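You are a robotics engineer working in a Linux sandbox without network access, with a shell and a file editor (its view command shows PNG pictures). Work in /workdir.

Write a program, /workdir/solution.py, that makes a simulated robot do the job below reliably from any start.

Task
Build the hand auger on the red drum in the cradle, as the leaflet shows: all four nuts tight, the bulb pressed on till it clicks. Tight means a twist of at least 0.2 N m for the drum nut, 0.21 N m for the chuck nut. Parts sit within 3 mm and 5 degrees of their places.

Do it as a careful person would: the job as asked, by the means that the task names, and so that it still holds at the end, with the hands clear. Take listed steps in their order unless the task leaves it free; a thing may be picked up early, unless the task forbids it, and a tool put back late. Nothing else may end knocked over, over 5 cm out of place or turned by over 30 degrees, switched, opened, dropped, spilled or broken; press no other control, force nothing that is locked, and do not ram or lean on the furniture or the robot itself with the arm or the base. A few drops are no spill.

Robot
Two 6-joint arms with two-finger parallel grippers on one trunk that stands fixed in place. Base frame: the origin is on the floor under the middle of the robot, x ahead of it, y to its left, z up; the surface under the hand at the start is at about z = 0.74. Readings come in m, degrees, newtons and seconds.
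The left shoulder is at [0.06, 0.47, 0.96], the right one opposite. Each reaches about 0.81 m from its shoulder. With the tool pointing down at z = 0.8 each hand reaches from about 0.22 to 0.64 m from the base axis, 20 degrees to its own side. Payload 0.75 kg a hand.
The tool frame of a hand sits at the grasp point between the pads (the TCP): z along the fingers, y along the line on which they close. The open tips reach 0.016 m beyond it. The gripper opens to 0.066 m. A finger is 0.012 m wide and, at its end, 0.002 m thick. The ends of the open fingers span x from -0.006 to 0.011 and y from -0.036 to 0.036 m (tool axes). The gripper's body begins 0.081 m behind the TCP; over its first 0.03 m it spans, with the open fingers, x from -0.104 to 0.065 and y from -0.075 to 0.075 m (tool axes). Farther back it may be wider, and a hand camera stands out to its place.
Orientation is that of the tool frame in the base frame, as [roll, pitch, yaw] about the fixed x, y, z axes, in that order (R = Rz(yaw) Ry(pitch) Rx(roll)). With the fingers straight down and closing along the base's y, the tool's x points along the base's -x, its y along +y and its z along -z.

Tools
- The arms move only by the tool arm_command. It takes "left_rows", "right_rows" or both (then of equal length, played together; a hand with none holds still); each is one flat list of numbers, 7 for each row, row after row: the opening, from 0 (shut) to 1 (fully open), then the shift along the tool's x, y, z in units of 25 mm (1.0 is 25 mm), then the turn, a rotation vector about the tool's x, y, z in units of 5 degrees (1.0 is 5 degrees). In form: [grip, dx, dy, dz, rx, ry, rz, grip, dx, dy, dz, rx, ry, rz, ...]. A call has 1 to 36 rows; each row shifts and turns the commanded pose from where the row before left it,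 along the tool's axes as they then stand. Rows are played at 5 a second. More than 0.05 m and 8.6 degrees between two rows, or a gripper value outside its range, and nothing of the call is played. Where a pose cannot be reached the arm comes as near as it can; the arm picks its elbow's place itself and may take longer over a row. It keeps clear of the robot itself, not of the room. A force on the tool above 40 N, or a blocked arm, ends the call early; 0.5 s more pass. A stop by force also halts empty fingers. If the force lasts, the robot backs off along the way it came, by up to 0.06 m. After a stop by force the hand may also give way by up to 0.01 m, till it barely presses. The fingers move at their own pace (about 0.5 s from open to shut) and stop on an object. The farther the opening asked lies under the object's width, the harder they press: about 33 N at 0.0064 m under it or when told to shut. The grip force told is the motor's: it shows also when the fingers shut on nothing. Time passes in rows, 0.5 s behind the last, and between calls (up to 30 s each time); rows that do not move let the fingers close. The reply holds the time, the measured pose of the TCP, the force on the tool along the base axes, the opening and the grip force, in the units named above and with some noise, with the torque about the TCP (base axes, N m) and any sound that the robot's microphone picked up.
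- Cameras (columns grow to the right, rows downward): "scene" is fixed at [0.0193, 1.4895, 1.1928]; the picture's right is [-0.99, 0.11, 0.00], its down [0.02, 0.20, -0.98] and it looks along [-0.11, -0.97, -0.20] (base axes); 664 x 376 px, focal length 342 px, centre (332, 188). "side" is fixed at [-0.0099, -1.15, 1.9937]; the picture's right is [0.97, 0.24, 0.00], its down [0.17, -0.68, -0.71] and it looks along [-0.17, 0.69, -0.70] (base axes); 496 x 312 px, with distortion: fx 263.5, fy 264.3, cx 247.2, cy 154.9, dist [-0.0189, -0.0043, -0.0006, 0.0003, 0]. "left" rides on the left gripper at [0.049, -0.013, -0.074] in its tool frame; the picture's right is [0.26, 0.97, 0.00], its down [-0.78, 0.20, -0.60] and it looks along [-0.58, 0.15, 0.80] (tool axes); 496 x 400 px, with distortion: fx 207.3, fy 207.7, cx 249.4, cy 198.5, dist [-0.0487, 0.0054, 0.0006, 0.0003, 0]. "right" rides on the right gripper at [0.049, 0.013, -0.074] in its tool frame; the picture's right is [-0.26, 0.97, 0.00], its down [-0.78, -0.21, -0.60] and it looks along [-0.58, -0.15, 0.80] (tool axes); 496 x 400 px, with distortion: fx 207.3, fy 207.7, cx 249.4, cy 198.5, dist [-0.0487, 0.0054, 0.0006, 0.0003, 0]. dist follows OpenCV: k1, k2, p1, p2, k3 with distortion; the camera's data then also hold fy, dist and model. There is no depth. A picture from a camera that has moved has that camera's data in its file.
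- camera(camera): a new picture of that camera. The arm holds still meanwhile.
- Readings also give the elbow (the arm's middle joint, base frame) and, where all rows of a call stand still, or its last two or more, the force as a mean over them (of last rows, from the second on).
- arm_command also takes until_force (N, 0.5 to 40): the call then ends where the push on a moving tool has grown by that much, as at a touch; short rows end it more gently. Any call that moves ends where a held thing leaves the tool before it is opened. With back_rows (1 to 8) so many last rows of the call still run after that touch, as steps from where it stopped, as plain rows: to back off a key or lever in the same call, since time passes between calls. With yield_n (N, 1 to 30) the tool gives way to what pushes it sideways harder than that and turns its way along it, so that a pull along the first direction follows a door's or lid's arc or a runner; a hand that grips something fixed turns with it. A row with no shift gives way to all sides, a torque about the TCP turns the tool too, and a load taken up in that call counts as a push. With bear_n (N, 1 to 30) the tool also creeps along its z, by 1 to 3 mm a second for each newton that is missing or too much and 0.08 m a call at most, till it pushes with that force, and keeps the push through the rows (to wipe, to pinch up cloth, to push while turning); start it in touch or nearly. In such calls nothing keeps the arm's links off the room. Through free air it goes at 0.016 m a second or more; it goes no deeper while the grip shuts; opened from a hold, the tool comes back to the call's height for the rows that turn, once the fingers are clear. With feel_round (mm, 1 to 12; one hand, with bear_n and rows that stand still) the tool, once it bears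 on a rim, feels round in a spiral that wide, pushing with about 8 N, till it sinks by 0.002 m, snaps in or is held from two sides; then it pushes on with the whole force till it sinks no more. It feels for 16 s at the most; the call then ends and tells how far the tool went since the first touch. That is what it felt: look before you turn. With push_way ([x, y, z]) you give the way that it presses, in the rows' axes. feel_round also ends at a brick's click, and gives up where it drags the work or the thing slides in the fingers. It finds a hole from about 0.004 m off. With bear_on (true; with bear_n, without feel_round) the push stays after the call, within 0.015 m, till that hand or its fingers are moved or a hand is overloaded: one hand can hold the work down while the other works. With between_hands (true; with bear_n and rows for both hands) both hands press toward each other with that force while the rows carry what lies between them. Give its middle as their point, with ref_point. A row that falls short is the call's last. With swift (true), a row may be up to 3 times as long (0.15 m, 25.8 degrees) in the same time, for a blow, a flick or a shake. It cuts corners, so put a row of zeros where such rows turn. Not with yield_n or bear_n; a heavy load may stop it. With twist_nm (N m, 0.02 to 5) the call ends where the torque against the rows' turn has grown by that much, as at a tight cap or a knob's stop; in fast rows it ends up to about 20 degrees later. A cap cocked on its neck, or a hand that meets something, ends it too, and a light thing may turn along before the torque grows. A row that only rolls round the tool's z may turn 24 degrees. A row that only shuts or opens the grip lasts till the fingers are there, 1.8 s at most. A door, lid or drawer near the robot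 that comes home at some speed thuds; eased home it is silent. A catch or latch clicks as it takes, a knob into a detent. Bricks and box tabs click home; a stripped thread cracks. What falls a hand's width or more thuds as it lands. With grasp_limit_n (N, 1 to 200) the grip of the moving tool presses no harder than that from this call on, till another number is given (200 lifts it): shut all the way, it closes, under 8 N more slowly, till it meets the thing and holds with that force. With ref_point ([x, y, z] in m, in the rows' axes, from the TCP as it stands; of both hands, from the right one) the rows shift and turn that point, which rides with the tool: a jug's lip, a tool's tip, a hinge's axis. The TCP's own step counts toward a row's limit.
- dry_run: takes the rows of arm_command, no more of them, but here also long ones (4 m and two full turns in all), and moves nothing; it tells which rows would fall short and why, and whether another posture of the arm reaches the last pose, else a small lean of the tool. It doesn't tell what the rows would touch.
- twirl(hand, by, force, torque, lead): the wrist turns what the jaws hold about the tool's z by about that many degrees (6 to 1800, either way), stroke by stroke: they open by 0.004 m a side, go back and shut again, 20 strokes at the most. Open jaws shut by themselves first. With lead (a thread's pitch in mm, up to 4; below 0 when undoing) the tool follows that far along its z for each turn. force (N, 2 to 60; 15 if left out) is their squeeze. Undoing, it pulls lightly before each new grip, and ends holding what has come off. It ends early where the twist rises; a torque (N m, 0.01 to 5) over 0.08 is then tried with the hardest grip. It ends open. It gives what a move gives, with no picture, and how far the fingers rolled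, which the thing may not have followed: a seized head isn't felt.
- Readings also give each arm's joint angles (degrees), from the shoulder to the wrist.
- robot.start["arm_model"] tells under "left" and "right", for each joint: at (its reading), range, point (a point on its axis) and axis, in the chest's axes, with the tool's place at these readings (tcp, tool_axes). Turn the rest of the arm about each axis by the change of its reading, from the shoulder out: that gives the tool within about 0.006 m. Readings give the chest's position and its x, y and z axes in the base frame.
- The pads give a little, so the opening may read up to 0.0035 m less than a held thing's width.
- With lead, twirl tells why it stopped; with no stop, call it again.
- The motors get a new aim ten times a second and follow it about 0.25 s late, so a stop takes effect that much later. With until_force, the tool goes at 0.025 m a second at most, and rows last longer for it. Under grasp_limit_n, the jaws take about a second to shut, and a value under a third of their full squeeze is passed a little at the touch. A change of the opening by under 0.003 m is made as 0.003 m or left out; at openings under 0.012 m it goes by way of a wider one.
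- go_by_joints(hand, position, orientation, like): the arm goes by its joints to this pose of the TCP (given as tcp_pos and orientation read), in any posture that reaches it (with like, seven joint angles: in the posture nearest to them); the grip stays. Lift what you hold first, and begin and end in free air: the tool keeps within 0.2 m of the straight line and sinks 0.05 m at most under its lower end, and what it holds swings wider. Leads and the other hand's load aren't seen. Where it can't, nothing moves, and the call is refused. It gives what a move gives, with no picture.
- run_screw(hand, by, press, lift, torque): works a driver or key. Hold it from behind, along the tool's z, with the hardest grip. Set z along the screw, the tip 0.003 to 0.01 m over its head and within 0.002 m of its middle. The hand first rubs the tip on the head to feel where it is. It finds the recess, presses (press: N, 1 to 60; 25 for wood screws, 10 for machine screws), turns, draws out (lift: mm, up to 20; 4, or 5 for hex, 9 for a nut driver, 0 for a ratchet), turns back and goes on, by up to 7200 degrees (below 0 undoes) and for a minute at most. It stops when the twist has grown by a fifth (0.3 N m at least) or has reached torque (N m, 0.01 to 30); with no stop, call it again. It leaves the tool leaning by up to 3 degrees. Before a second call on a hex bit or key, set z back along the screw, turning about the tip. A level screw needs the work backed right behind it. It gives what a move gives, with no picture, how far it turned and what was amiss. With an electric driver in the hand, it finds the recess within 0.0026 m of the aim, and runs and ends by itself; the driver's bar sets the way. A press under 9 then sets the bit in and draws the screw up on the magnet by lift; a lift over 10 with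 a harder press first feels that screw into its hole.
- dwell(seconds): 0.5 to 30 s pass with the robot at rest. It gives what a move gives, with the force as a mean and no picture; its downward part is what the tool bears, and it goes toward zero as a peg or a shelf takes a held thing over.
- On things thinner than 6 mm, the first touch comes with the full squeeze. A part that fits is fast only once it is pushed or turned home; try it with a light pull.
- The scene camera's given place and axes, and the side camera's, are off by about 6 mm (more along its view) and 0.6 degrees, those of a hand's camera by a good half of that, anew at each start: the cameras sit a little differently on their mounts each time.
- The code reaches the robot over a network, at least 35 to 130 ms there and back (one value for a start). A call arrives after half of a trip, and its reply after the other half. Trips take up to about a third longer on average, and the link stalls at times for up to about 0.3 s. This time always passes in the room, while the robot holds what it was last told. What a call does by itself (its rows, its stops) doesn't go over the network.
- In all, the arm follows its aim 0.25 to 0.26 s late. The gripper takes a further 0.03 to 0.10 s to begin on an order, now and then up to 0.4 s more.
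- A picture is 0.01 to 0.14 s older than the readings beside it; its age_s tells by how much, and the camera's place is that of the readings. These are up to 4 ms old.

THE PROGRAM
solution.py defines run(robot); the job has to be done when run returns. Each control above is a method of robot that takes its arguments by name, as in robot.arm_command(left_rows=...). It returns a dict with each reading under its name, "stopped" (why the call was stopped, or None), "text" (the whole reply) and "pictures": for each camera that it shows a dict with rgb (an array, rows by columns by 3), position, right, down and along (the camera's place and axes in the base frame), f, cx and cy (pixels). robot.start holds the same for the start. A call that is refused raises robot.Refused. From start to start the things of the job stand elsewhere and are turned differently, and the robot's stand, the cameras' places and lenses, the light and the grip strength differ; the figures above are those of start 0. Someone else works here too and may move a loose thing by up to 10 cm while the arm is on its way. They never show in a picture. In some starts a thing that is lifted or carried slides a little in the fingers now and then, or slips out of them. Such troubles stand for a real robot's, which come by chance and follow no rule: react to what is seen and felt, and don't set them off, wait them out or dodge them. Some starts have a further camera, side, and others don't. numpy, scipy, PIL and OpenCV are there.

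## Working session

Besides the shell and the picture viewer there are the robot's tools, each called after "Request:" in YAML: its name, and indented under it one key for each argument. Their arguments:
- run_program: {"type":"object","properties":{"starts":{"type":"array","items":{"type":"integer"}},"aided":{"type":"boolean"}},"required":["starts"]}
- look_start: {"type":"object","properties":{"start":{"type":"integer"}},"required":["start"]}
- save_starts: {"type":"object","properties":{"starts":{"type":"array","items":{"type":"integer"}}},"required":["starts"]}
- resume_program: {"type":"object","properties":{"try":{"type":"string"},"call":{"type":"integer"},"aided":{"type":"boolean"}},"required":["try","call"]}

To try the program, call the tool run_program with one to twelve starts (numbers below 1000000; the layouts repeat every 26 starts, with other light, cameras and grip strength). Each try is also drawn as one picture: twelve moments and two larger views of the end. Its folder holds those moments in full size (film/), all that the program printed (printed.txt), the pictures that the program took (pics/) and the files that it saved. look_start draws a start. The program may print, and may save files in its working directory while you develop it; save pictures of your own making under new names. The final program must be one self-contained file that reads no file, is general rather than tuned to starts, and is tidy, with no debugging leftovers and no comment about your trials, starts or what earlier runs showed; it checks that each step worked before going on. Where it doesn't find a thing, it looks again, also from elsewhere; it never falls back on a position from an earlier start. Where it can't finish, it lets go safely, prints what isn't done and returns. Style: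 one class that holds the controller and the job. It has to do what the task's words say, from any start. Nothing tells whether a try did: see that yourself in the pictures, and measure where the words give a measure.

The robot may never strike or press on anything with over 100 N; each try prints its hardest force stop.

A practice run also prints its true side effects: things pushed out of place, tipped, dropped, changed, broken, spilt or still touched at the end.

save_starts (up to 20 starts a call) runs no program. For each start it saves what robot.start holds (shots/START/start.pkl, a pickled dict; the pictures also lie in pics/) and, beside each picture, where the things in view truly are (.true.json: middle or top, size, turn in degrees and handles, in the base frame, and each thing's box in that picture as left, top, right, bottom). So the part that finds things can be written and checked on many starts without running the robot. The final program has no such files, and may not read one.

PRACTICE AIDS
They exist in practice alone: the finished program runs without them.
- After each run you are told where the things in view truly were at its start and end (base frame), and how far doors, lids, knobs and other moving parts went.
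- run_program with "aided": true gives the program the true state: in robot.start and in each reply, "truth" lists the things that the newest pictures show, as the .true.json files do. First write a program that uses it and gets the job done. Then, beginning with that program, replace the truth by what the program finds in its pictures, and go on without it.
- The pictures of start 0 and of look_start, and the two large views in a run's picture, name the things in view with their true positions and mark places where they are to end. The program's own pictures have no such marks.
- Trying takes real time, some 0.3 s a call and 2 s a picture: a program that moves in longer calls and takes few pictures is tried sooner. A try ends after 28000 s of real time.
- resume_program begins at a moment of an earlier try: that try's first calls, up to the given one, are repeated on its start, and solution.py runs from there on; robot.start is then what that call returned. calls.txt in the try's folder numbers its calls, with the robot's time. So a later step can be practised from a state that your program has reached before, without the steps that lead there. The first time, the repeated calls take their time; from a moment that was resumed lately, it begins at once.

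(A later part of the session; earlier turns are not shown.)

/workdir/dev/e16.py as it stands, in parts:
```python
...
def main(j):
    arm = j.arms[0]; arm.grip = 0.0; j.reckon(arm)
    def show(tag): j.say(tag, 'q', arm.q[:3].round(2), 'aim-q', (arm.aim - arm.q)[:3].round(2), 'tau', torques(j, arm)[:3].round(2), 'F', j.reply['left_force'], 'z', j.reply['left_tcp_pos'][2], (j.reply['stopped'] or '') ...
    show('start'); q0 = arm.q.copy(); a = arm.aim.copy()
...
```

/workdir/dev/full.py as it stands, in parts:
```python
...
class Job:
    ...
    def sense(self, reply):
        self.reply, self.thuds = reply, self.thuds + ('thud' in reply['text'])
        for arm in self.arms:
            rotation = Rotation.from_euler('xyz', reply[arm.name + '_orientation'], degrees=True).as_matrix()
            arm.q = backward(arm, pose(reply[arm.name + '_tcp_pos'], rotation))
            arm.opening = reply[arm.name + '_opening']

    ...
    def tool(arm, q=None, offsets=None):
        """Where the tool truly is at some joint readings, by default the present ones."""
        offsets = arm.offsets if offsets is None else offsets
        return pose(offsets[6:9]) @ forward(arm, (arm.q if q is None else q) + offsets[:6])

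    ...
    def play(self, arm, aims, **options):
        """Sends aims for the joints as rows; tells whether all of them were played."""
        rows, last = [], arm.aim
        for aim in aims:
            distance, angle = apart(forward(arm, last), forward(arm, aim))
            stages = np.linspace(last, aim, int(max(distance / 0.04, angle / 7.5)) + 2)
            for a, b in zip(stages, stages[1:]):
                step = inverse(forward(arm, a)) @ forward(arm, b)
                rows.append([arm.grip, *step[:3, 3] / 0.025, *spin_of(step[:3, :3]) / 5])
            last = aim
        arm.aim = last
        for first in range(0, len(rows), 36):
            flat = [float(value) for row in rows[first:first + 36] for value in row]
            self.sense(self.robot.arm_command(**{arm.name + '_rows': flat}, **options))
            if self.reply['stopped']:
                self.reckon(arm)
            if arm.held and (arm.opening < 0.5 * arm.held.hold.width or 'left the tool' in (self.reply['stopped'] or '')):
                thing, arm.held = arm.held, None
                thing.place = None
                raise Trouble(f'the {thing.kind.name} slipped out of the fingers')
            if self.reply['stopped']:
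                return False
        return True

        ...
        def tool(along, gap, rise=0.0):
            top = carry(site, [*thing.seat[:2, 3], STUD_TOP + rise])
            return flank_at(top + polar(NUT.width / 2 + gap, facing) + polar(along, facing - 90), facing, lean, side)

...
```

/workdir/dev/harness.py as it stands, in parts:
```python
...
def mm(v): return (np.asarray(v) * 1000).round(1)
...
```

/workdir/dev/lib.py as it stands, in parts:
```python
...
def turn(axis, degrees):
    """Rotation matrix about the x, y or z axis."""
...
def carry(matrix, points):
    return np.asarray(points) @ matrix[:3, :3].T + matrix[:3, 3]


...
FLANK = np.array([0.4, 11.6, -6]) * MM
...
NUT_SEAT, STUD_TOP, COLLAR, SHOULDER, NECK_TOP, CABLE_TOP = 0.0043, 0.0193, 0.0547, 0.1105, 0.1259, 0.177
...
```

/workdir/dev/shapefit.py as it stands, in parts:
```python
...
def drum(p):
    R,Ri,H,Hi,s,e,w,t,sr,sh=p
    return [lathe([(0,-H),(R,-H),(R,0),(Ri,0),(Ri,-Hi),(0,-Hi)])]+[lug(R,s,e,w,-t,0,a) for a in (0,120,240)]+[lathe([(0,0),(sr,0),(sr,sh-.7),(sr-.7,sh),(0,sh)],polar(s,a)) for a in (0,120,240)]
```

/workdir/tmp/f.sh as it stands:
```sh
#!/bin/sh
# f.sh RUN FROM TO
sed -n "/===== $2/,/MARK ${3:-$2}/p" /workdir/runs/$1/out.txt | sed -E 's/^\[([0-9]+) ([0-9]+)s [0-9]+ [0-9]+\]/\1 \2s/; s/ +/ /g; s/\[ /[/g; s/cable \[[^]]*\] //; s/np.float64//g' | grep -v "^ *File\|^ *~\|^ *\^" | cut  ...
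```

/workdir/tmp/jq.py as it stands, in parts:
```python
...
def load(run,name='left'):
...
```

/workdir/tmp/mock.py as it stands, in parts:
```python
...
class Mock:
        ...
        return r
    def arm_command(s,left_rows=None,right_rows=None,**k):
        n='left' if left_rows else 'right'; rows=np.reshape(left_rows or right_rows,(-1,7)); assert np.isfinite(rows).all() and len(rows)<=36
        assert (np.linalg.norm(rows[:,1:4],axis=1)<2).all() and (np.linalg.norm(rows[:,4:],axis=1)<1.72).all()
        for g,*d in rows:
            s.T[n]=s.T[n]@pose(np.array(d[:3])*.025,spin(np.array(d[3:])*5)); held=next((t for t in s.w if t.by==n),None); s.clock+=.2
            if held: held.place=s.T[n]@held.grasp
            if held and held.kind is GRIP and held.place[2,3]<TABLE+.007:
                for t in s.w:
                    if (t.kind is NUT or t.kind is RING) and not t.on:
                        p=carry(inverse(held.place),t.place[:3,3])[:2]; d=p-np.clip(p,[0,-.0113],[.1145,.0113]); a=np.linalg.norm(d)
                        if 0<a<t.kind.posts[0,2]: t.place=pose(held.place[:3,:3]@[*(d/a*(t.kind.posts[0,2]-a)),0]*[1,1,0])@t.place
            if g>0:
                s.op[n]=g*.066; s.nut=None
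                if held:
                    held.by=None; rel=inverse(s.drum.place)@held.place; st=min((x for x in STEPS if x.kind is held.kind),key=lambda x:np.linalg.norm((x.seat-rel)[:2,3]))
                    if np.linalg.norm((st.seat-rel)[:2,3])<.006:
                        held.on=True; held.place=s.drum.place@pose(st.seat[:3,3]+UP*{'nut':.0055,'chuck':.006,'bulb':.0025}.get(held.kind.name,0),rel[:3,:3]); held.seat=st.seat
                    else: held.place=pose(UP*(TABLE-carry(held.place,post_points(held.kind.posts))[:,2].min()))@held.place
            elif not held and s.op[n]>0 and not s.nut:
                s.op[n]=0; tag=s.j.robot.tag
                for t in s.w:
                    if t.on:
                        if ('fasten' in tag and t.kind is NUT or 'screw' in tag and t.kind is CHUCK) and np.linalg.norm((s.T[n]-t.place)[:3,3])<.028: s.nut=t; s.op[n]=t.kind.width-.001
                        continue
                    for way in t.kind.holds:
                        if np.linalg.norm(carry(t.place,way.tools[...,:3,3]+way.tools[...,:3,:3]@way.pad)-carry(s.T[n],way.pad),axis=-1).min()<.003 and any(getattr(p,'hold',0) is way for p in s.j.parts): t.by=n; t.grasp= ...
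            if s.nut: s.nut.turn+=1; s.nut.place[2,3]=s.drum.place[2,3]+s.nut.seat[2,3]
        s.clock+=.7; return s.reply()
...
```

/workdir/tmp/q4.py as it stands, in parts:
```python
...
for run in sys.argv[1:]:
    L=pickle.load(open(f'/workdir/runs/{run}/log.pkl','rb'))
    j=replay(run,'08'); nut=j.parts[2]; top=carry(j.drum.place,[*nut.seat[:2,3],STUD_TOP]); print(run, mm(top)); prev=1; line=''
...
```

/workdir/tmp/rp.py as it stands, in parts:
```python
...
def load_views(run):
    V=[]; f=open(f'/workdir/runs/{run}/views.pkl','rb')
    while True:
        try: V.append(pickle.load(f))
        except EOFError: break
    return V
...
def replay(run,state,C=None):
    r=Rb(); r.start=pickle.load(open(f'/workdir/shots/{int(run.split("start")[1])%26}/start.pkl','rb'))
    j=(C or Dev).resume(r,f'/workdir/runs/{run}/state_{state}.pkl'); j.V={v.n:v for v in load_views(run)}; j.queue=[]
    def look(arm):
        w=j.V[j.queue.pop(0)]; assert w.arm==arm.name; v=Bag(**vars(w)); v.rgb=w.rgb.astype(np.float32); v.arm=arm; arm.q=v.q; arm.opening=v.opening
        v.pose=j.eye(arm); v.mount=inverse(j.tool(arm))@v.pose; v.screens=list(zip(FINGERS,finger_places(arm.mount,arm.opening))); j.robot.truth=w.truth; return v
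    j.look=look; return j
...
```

```bash
cd /workdir; sh tmp/f.sh 055_start135 05 09 170 | grep -v "confirm\|bring" | cut -c1-170 | head -120
```

```text
195 438s ===== 05start_nut nut
199 445s find nut moved [0. -1. -1.] 0.74 e[2. -2. -2.]
199 445s plan nut [280. 216. 738.] left cost 0.48 hold 0 tilt 35 az 75 direct
209 464s grasp 0.5 0.8 open 0.0235 32.0 lean [-0.5 0.7] e[0. 1. 1.]
213 482s grasp 0.6 0.82 open 0.0235 32.1 lean [-0.5 -0. ] e[-0. -4. 2.]
215 483s grasp 0.3 0.79 open 0.0235 31.9 lean [-0.1 -0.2] e[-0. -5. 2.]
216 483s inspect [3.2 -1.5 2.3] [-0.2 -0.2 0.7] part [0. -0. -0.1] [-0. 0. 0.] [0.67 0. 0.81]
222 493s lower [-0. -0.1 0.2] -> [1. 0.9 -1.5] foot z 11.4 F [2.4, 0.4, 7.9]
227 503s inspect [0.7 0.9 1.8] [-0.1 0.2 -0.1] [0.81 0.7 0.75] seat 9.4 ([0.509, 0.15, 0.82], -120.0, 0)
227 503s plan roll left [49.48 30. -1. ]
229 509s inspect [3.7 -2.6 0.8] [-0.1 -0.1 1.5] [0.69 0. 0.9 ] seat 10.4 ([0.509, 0.15, 0.82], -120.0, 0)
259 702s MARK 05
259 702s ===== 06start_nut nut
264 716s find nut moved [-4. -0. -0.] 0.76 e[-7. -2. -1.]
264 716s plan nut [279. -143. 739.] left cost 0.58 hold 0 tilt 30 az -70 direct
273 735s grasp 0.8 0.85 open 0.0234 31.8 lean [0.5 -0.1] e[-4. -2. 3.]
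276 750s grasp 0.5 0.78 open 0.0234 32.0 lean [-0.2 0.7] e[0. -3. 1.]
278 752s grasp 0.3 0.77 open 0.0234 31.5 lean [0.1 0.3] e[0. -2. 2.]
279 752s inspect [-0.4 -0.3 0.6] [0.1 0. -2.2] part [-0. -0. 0.] [-0. 0. 0.] [0.72 0. 0.77]
284 759s lower [0.2 0. 1.1] -> [-0.5 0.7 -2.7] foot z 10.8 F [-1.8, 0.9, 9.2]
289 768s inspect [-1.2 1.7 1.5] [-0.1 0.3 -1.6] [0.79 0.45 0.72] seat 11.0 ([0.386, 0.222, 0.82], 107.0, 0)
289 768s plan roll left [69.48 -48. -1. ]
291 774s inspect [2.6 -0.6 0. ] [-0.3 0.1 -1.1] [0.94 0. 0.99] seat 8.7 ([0.386, 0.222, 0.82], 107.0, 0)
336 968s MARK 06
336 968s ===== 07start_nut nut
340 979s find nut moved [-2. 2. 5.] 0.74 e[-2. -1. 2.]
340 979s plan nut [310. 95. 742.] left cost 0.3 hold 0 tilt 35 az 80 direct
348 997s grasp 0.3 0.7 open 0.0237 32.2 lean [0.1 0.1] e[-1. -1. 2.]
350 1001s grasp 0.1 0.79 open 0.0237 32.1 lean [0.4 -0.1] e[-1. -0. 1.]
352 1002s grasp 0.3 0.79 open 0.0237 31.8 lean [0.1 0.4] e[-1. -1. 2.]
353 1002s inspect [0.2 -1.6 1.3] [0.1 0. -0.9] part [0. 0. -0.] [0. 0.1 -0. ] [0.7 0.69 0.77]
361 1013s lower [-0.1 -0.5 0.4] -> [-1.1 -0.3 -2.9] foot z 11.4 F [-7.5, 15.2, 6.5]
366 1023s inspect [-1.5 0.2 1.6] [0.1 -0.2 0.9] [0.62 0.44 0.9 ] seat 10.0 ([0.383, 0.078, 0.82], -145.0, 0)
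366 1023s plan roll left [-140.52 -48. 1. ]
368 1029s inspect [-1.1 -1.6 0.6] [0.2 0.1 -0.2] [0.63 0. 0.83] seat 11.2 ([0.383, 0.078, 0.82], -145.0, 0)
392 1186s MARK 07
392 1186s ===== 08fasten_nut nut
392 1186s plan pinch 0.91 left 0 [33. 6.] lean 0
392 1186s plan pinch 0.63 left 0 [39. 12.] lean 0
401 1201s inspect [3.3 0.7 0.6] [0.2 0.2 0. ] [0.82 0. 0.59] seat 3.2 ([0.508, 0.15, 0.814], -119.0, 0)
413 1214s wrench [0.09 0.18 0.24 0.25 0.26 0.24] idle [-0.03 -0.04] 0.0237
416 1218s inspect [3.1 0.3 0.5] [0.2 0.2 -0.5] [0.79 0. 0.65] seat 3.1 ([0.508, 0.149, 0.814], -138.0, 0)
423 1226s wrench [0.24 0.31 0.38] idle [-0.03 -0.04] 0.0237
426 1229s inspect [2.8 -0.2 0.7] [0. 0.2 -1. ] [0.77 0. 0.66] seat 2.8 ([0.508, 0.148, 0.814], -147.0, 0)
436 1240s wrench [0.3 0.3 0.3 0.35 0.47] idle [-0.03 -0.04] 0.0237
438 1243s MARK 08
438 1243s ===== 09fasten_nut nut
438 1243s plan pinch 1.46 left 25 [-65. -92.] lean 0
438 1243s plan pinch 0.95 left 16 [-8. -35.] lean 0
447 1258s inspect [0.2 0.1 0.5] [-0. 0.1 -1.5] [0.62 1. 0.21] seat 4.0 ([0.32, 0.143, 0.747], 15.0, 180)
452 1264s wrench [0.] idle [-0.05 0.02] 0.0326
455 1267s inspect [-0.3 0.2 0.3] [-0.1 0.2 -1.1] [0.66 1. 0.16] seat 4.0 ([0.32, 0.143, 0.747], 15.0, 180)
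461 1274s wrench [0.] idle [-0.05 0.02] 0.0326
464 1277s inspect [-0.5 0.7 0.2] [0. 0.2 0.6] [0.63 1. 0.19] seat 3.8 ([0.32, 0.143, 0.747], 15.0, 180)
470 1285s wrench [0.] idle [-0.05 0.02] 0.0326
473 1287s inspect [-0.4 1.3 -0.1] [-0.2 0.2 1.2] [0.63 1. 0.18] seat 4.1 ([0.32, 0.143, 0.747], 15.0, 180)
479 1295s wrench [0.] idle [-0.05 0.02] 0.0326
482 1298s inspect [-0.2 1.1 0.1] [-0.1 0.1 1.6] [0.6 1. 0.22] seat 3.9 ([0.32, 0.143, 0.747], 15.0, 180)
483 1299s plan roll left [69.48 -48. -1. ]
485 1305s inspect [1.9 0.1 -0.1] [-0.3 -0. 1.4] [0.98 0. 0. ] seat 4.3 ([0.32, 0.143, 0.747], 15.0, 180)
 [488] stopped: stopped in row 11 (left hand): the force on the tool passed its limit at 40 N (the readings are from
491 1315s inspect [2.5 -0.8 -0.3] [-0.3 -0. -1.5] [0.95 0. 0. ] seat 4.3 ([0.32, 0.143, 0.747], 15.0, 180)
527 1465s plan pinch 1.46 left 25 [-65. -92.] lean 0
527 1465s plan pinch 0.95 left 16 [-8. -35.] lean 0
536 1478s inspect [0. 0.3 0.4] [-0. 0.3 -1.6] [0.68 1. 0.2 ] seat 4.0 ([0.32, 0.143, 0.747], 15.0, 180)
542 1486s wrench [0.] idle [-0.11 -0.02] 0.033
545 1489s inspect [-0.1 0.5 0.3] [0. 0.2 -0.9] [0.62 1. 0.17] seat 3.7 ([0.32, 0.143, 0.747], 15.0, 180)
549 1494s wrench [0.] idle [-0.11 -0.02] 0.033
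552 1496s inspect [-0.2 0.3 0.3] [0. 0.3 -0.7] [0.66 1. 0.19] seat 3.8 ([0.32, 0.143, 0.747], 15.0, 180)
556 1503s wrench [0.] idle [-0.11 -0.02] 0.033
559 1505s inspect [0. 0.4 0.2] [-0.1 0.1 -0.9] [0.6 1. 0.21] seat 3.9 ([0.32, 0.143, 0.747], 15.0, 180)
565 1514s wrench [0.] idle [-0.11 -0.02] 0.033
568 1516s inspect [0.1 0.2 0.3] [-0.1 0.1 -1. ] [0.61 1. 0.2 ] seat 3.9 ([0.32, 0.143, 0.747], 15.0, 180)
569 1518s plan roll left [69.48 -48. -1. ]
571 1524s inspect [2.1 -0.8 -0.1] [-0.3 -0. -1.6] [0.95 0. 0. ] seat 4.3 ([0.32, 0.143, 0.747], 15.0, 180)
607 1674s plan pinch 1.46 left 25 [-65. -92.] lean 0
607 1674s plan pinch 0.95 left 16 [-8. -35.] lean 0
616 1688s inspect [0.1 0.2 0.2] [-0.1 0.1 -1.9] [0.66 1. 0.2 ] seat 4.0 ([0.32, 0.143, 0.747], 15.0, 180)
621 1695s wrench [0.] idle [-0.11 0.06] 0.033
624 1697s inspect [0.2 0.1 -0.1] [-0.1 0.2 -1.4] [0.63 1. 0.17] seat 4.0 ([0.32, 0.143, 0.747], 15.0, 180)
630 1705s wrench [0.] idle [-0.11 0.06] 0.033
633 1708s inspect [-0.2 0.4 0.1] [-0. 0.2 -0.9] [0.65 1. 0.2 ] seat 3.7 ([0.32, 0.143, 0.747], 15.0, 180)
639 1715s wrench [0.] idle [-0.11 0.06] 0.033
642 1718s inspect [-0.4 0.5 0. ] [-0. 0.2 -0.1] [0.68 1. 0.21] seat 3.6 ([0.32, 0.143, 0.747], 15.0, 180)
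648 1726s wrench [0.] idle [-0.11 0.06] 0.033
651 1728s inspect [-0.4 1.5 0. ] [-0.1 0.2 0.7] [0.66 1. 0.17] seat 3.7 ([0.32, 0.143, 0.747], 15.0, 180)
652 1730s plan roll left [69.48 -48. -1. ]
654 1736s inspect [2.1 -0.2 -0. ] [-0.3 -0. 0.3] [0.97 0. 0. ] seat 4.3 ([0.32, 0.143, 0.747], 15.0, 180)
 [658] stopped: stopped in row 11 (left hand): the force on the tool passed its limit at 40 N (the readings are from
661 1746s inspect [2.4 -0.9 0.1] [-0.3 -0.1 -1.6] [0.88 0. 0. ] seat 4.3 ([0.32, 0.143, 0.747], 15.0, 180)
 [664] stopped: stopped in row 11 (left hand): the force on the tool passed its limit at 40 N (the readings are from
667 1754s inspect [2.8 -0.1 -0. ] [-0.3 -0. -0.8] [0.88 0. 0. ] seat 4.3 ([0.32, 0.143, 0.747], 15.0, 180)
702 1903s TROUBLE a drum nut does not get tight ['fasten_nut']
702 1903s recover [None, None]
705 1909s plan pinch 1.46 left 25 [-65. -92.] lean 0
705 1909s plan pinch 0.95 left 16 [-8. -35.] lean 0
714 1921s inspect [0.4 0.2 0. ] [-0.1 0.2 -1.3] [0.67 1. 0.22] seat 4.1 ([0.32, 0.143, 0.747], 15.0, 180)
719 1928s wrench [0.] idle [-0.12 0.03] 0.033
722 1930s inspect [0.7 0.1 -0.6] [-0. 0.3 -0.6] [0.63 0.98 0.14] seat 4.0 ([0.32, 0.143, 0.747], 15.0, 180)
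727 1937s wrench [0.] idle [-0.12 0.03] 0.033
730 1939s inspect [0.4 0.4 0.3] [0. 0.3 -0.7] [0.65 1. 0.21] seat 3.7 ([0.32, 0.143, 0.747], 15.0, 180)
736 1947s wrench [0.] idle [-0.12 0.03] 0.033
739 1950s inspect [0. 0.1 0.2] [-0. 0.3 -0.2] [0.64 1. 0.22] seat 3.6 ([0.32, 0.143, 0.747], 15.0, 180)
745 1957s wrench [0.] idle [-0.12 0.03] 0.033
748 1960s inspect [-0. 0.4 -0.3] [0. 0.3 0.4] [0.66 1. 0.18] seat 3.8 ([0.32, 0.143, 0.747], 15.0, 180)
749 1962s plan roll left [69.48 -48. -1. ]
751 1968s inspect [2. -0.4 -0.4] [-0.3 -0. 0.1] [0.96 0. 0.01] seat 4.3 ([0.32, 0.143, 0.747], 15.0, 180)
 [755] stopped: stopped in row 11 (left hand): the force on the tool passed its limit at 40 N (the readings are from
758 1978s inspect [2.6 -0.7 0.1] [-0.3 -0. -1.6] [0.94 0. 0. ] seat 4.3 ([0.32, 0.143, 0.747], 15.0, 180)
793 2126s plan pinch 1.46 left 25 [-65. -92.] lean 0
793 2126s plan pinch 0.95 left 16 [-8. -35.] lean 0
802 2140s inspect [0.1 0.2 0.4] [-0.1 0.3 -1.4] [0.68 1. 0.2 ] seat 3.9 ([0.32, 0.143, 0.747], 15.0, 180)
807 2146s wrench [0.] idle [-0.08 0.04] 0.033
810 2149s inspect [-0. 0.3 0.1] [0. 0.4 -1. ] [0.65 1. 0.21] seat 3.5 ([0.32, 0.143, 0.747], 15.0, 180)
814 2154s wrench [0.] idle [-0.08 0.04] 0.033
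817 2157s inspect [-0.5 0.2 0.2] [-0. 0.4 -0.7] [0.66 1. 0.21] seat 3.4 ([0.32, 0.143, 0.747], 15.0, 180)
822 2163s wrench [0.] idle [-0.08 0.04] 0.033
825 2166s inspect [-0.4 0.4 0.4] [-0. 0.4 -0.1] [0.64 1. 0.18] seat 3.8 ([0.32, 0.143, 0.747], 15.0, 180)
829 2172s wrench [0.] idle [-0.08 0.04] 0.033
832 2174s inspect [-0.5 0.4 0.2] [0. 0.4 0.2] [0.68 1. 0.22] seat 3.7 ([0.32, 0.143, 0.747], 15.0, 180)
```

```bash
cd /workdir; for d in runs/05[245]_start*; do s=${d##*start}; echo -n "$s L$((s%26)) "; sh tmp/f.sh ${d#runs/} 16 16 200 | grep "plan pinch" | head -1 | cut -d' ' -f5- | tr '\n' ' '; sh tmp/f.sh ${d#runs/} 16 16 200 | grep -c wrench | tr '\n' ' '; sh tmp/f.sh ${d#runs/} 16 16 200 | grep wrench | tail -4 | sed -E 's/.*wrench (\[[^]]*\]).*/\1/; s/0\.([0-9][0-9]?)/\1/g' | tr '\n' ' ' | cut -c1-150 | tr -d '\n'; sh tmp/f.sh ${d#runs/} 16 16 200 | grep inspect | tail -1 | sed -E 's/.* (0\.[0-9]+) ?\] seat ([0-9.]+).*(0\.9[0-9]+)\].*/ \1 \2 \3/' | tr -d '\n'; echo; done | grep "\["
```

```text
100 L22 2.02 left 25 [41. -109.] lean 0 12 [-05 -07 -08 -04 -15 -08 -06 1 -07] [-1 -06 -11 03 -02 24 34 3 35] [52] [45]  0.76 110.3 0.932
86 L8 1.28 left 0 [108. -72.] lean 0 11 [06 04 02 04 05 12 07 05 06 17] [14 31 36 35 46] [3 36 42] [35 42]  0.89 109.3 0.932
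88 L10 1.0 right 0 [192. 12.] lean 0 11 [05 -02 03 07 03 03 02 02 09 14] [24 23 37] [42] [48]  0.85 112.2 0.932
91 L13 2.71 left 32 [20. -112.] lean 0 14 [-09 -11 -07 -06 02 03 02 11] [22 24 25 21 14 28 26 36] [33 19 15 22 26 26 33 18] [21 31 23 29 26 33 29 42]  0.93 110.7 0.932
93 L15 1.16 left 0 [108. -72.] lean 0 11 [-0. 08 -06 12 05 06 03 05 08 13] [18 25 17 25 26 29 25 4 ] [3 29 22 28 33 26 4 ] [19 37]  0.78 110.8 0.932
95 L17 2.92 left 32 [25. -101.] lean 0 14 [1 1 03 05 07 02 -07] [07 25 33 31 32 41] [39] [34 41]  0.84 110.5 0.933
96 L18 0.17 left 0 [112. -68.] lean 0 11 [03 04 04 06 08 04 -02 02 01 1 ] [23 26 31 38] [3 27 34 29 46] [33 36 41]  0.87 111.0 0.932
97 L19 3.81 left 39 [6. -102.] lean 0 16 [-02 -11 -11 -12 -09 -1 ] [-12 03 15 23 21 26] [1 2 28 15 37] [34 32 3 31 31 28]  0.87 110.7 0.932
98 L20 3.76 right 39 [105. -9.] lean 0 15 [-05 -08 04 06 1 04 -04] [06 16 11 24 31 33 48] [3 27 29 24 4 ] [23 36]  0.78 112.6 0.932
99 L21 4.03 left 39 [9. -93.] lean 0 17 [01 -04 -12 -04 -15 -04] [13 14 15 2 27 39] [24 19 21 26 29 11] [37]  0.87 110.5 0.932
104 L0 2.99 left 32 [25. -101.] lean 0 14 [-12 1 -02 02 01 -09 -08] [-02 06 17 15 35 32 44] [23 33 24 34 28 32 31] [36 35 38]  0.8 110.8 0.932
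105 L1 1.4 left 0 [115. -65.] lean 0 11 [05 08 02 12 13 0. 09 11 14 13] [22 27 23 23 19 19 21 37] [23 32 22 27 23 24 18 41] [19 21 24 29 32 23 12 3 26 4 ]  0.9 110.5 0.932
107 L3 3.86 right 39 [102. -6.] lean 0 16 [0. 15 -11 01 09 05] [13 16 19 23 26 36] [24 23 12 28 28 49] [28 25 29 19 44]  0.85 111.3 0.932
109 L5 0.18 left 0 [108. -72.] lean 0 11 [06 01 02 02 02 03 0. 0. 07 17] [22 17 26 36] [23 16 22 32 35 0. ] [36]  0.87 111.0 0.932
110 L6 0.18 left 0 [90. -90.] lean 0 11 [01 -0. -01 -01 08 03 -03 02 06 15] [16 24 31 34 43] [32 33 31 41] [2 3 26 42]  0.96 109.5 0.932
111 L7 0.83 left 0 [108. -72.] lean 0 11 [06 06 01 03 05 02 01 11 25 17] [17 27 2 3 28 14 12 44] [23 43] [29 38]  0.87 111.0 0.933
113 L9 0.15 left 0 [1. -179.] lean 0 11 [-01 08 05 02 03 0. 05 16 13 21] [23 39] [25 26 36] [35 4 ]  0.91 110.6 0.932
115 L11 0.17 left 0 [118. -62.] lean 0 11 [05 -0. -0. 05 0. 05 05 02 08 13] [14 26 29 25 33 3 5 ] [19 28 25 37] [35 25 25 24 22 35 34 46]  0.93 110.4 0.932
116 L12 0.88 left 0 [109. -71.] lean 0 11 [03 02 04 07 -02 01 -04 07 04 12] [17 27 14 25 17 28 22 44] [23 19 21 2 22 2 24 2 33 51] [14 26 21 29 25 15 3 18 35 31]  0.88 109.2 0.932
119 L15 1.1 left 0 [108. -72.] lean 0 11 [02 -04 0. 04 07 04 0. 02 07 16] [22 27 36] [39] [33 25 36 32 38]  0.87 110.6 0.932
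132 L2 2.97 left 32 [24. -102.] lean 0 14 [-06 -13 -06 -03 02 -16 -12] [-01 05 01 15 26 19 21] [35 3 29 18 26 18 35] [25 3 36]  0.84 110.0 0.932
133 L3 3.87 right 39 [102. -6.] lean 0 16 [13 11 05 14 07 17] [15 21 25 4 ] [43] [31 33 3 38]  0.81 112.3 0.932
140 L10 1.01 right 0 [192. 12.] lean 0 11 [06 03 05 04 05 04 06 04 06 08] [16 24 35 39] [44] [39]  0.77 111.9 0.932
144 L14 0.28 left 0 [119. -61.] lean 0 11 [05 02 06 14 1 06 04 05 12 08] [19 23 27 3 34 22 37] [23 24 27 45] [33 27 33 41]  0.97 111.2 0.932
146 L16 3.8 left 39 [15. -96.] lean 0 16 [15 16 05 02 01 -02] [-01 03 07 22 13 23] [28 26 23 24 21 22] [3 26 3 36 44]  0.86 110.9 0.932
150 L20 3.75 right 39 [105. -9.] lean 0 15 [-04 -11 -09 -09 -05 -14 -12] [08 08 2 17 26 27 28] [15 29 24 34 21 23 26] [14 18 23 4 ]  0.82 111.8 0.933
151 L21 4.04 left 45 [15. -99.] lean 0 16 [09 04 -03 02 11 19 -17] [19 25 2 12 23 25 -1 ] [46] [46]  0.88 110.5 0.932
153 L23 2.83 left 39 [23. -115.] lean 0 14 [-01 01 1 15 3 25 17 13] [25 19 35 26 31 3 34 15] [21 34 35 48] [19 21 31 37]  0.92 111.3 0.932
154 L24 3.76 right 39 [105. -9.] lean 0 4 [01 04 16 09 14 12 27] [-08 05 16 23 22 2 17] [-01 04 18 18 19 15 36] [11 11 13 21 09 25 16]  0.54 110.3 0.937
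```

```bash
cd /workdir/tmp; cat > q7.py <<'E'
from rp import *
run='055_start135'
V=load_views(run)
for v in V:
    if 280<v.n<450: print(v.n,v.tag,[(t['centre'],t['yaw'],t['tilt']) for t in v.truth if t['name']=='drum nut' and t['centre'][1]>0.12 and t['centre'][0]<.45])
L=pickle.load(open(f'/workdir/runs/{run}/log.pkl','rb')); j=replay(run,'06'); nut=j.parts[3]; top=carry(j.drum.place,[*nut.seat[:2,3],STUD_TOP])
for e in L:
    if 291<e['n']<340 and e['name']=='arm_command':
        arm=j.arms[0]; j.sense(e['r']); p=carry(j.tool(arm),FLANK*[1,-1,1])-top
        print(e['n'],len(e['kw'].get('left_rows',[]))//7,mm(turn('z',-69.5)@p),e['r']['left_force'],e['r']['stopped'] or '') if e['n']<300 or e['n']>330 else 0
E
python3 q7.py | cut -c1-150; ls ../runs/055_start135/film | head -20
```

```text
289 06start_nut [([0.386, 0.222, 0.82], 107.0, 0)]
291 06start_nut [([0.386, 0.222, 0.82], 107.0, 0)]
338 07start_nut [([0.32, 0.143, 0.747], 15.0, 180)]
340 07start_nut [([0.32, 0.143, 0.747], 15.0, 180)]
342 07start_nut [([0.32, 0.143, 0.747], 15.0, 180)]
344 07start_nut [([0.32, 0.143, 0.747], 15.0, 180)]
348 07start_nut [([0.32, 0.143, 0.747], 15.0, 180)]
350 07start_nut [([0.32, 0.143, 0.747], 15.0, 180)]
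352 07start_nut [([0.32, 0.143, 0.747], 15.0, 180)]
353 07start_nut [([0.32, 0.143, 0.747], 15.0, 180)]
366 07start_nut [([0.32, 0.143, 0.747], 15.0, 180)]
368 07start_nut [([0.32, 0.143, 0.747], 15.0, 180)]
401 08fasten_nut [([0.32, 0.143, 0.747], 15.0, 180)]
416 08fasten_nut [([0.32, 0.143, 0.747], 15.0, 180)]
426 08fasten_nut [([0.32, 0.143, 0.747], 15.0, 180)]
447 09fasten_nut [([0.32, 0.143, 0.747], 15.0, 180)]
292 4 [ 20.7 -15.5   0. ] [-15.2, 5.4, 3.7] 
293 2 [ 18.5 -14.1  -0.6] [6.7, -1.9, 1.0] 
294 36 [ 11.3 -13.    3.6] [-9.9, 3.0, -1.3] 
295 4 [18.5 -1.2 -0.9] [17.2, -6.1, -6.5] 
296 36 [ 16.4 -12.8   2.9] [-5.0, 0.9, -2.2] 
297 3 [18.1 -0.7 -1.7] [16.2, -5.4, -5.9] 
298 36 [ 16.2 -11.7   1.9] [-3.2, 0.0, -3.6] 
299 3 [18.1 -1.4 -1.9] [16.0, -5.7, -5.6] 
331 3 [21.8 -4.2  1.5] [16.9, -5.7, -6.2] 
332 36 [ 20.2 -10.5   4.8] [-9.0, 3.0, -1.3] 
333 3 [22.2 -4.2  1.1] [16.0, -5.1, -6.4] 
334 36 [ 20.6 -12.9   5.4] [1.5, -1.8, -3.0] 
335 3 [23.1 -4.   2. ] [16.6, -6.3, -6.0] 
336 4 [26.   9.1 25.3] [15.2, -5.9, -5.4] 
337 28 [-58.1  78.4  32.4] [2.7, -1.0, 4.8] 
339 18 [-126.6   65.9   21.2] [1.9, -2.7, 5.3] 
00_0s.png
01_56s.png
02_146s.png
03_278s.png
04_442s.png
05_711s.png
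06_1170s.png
07_1445s.png
08_1784s.png
09_2212s.png
10_2722s.png
11_3200s.png
```

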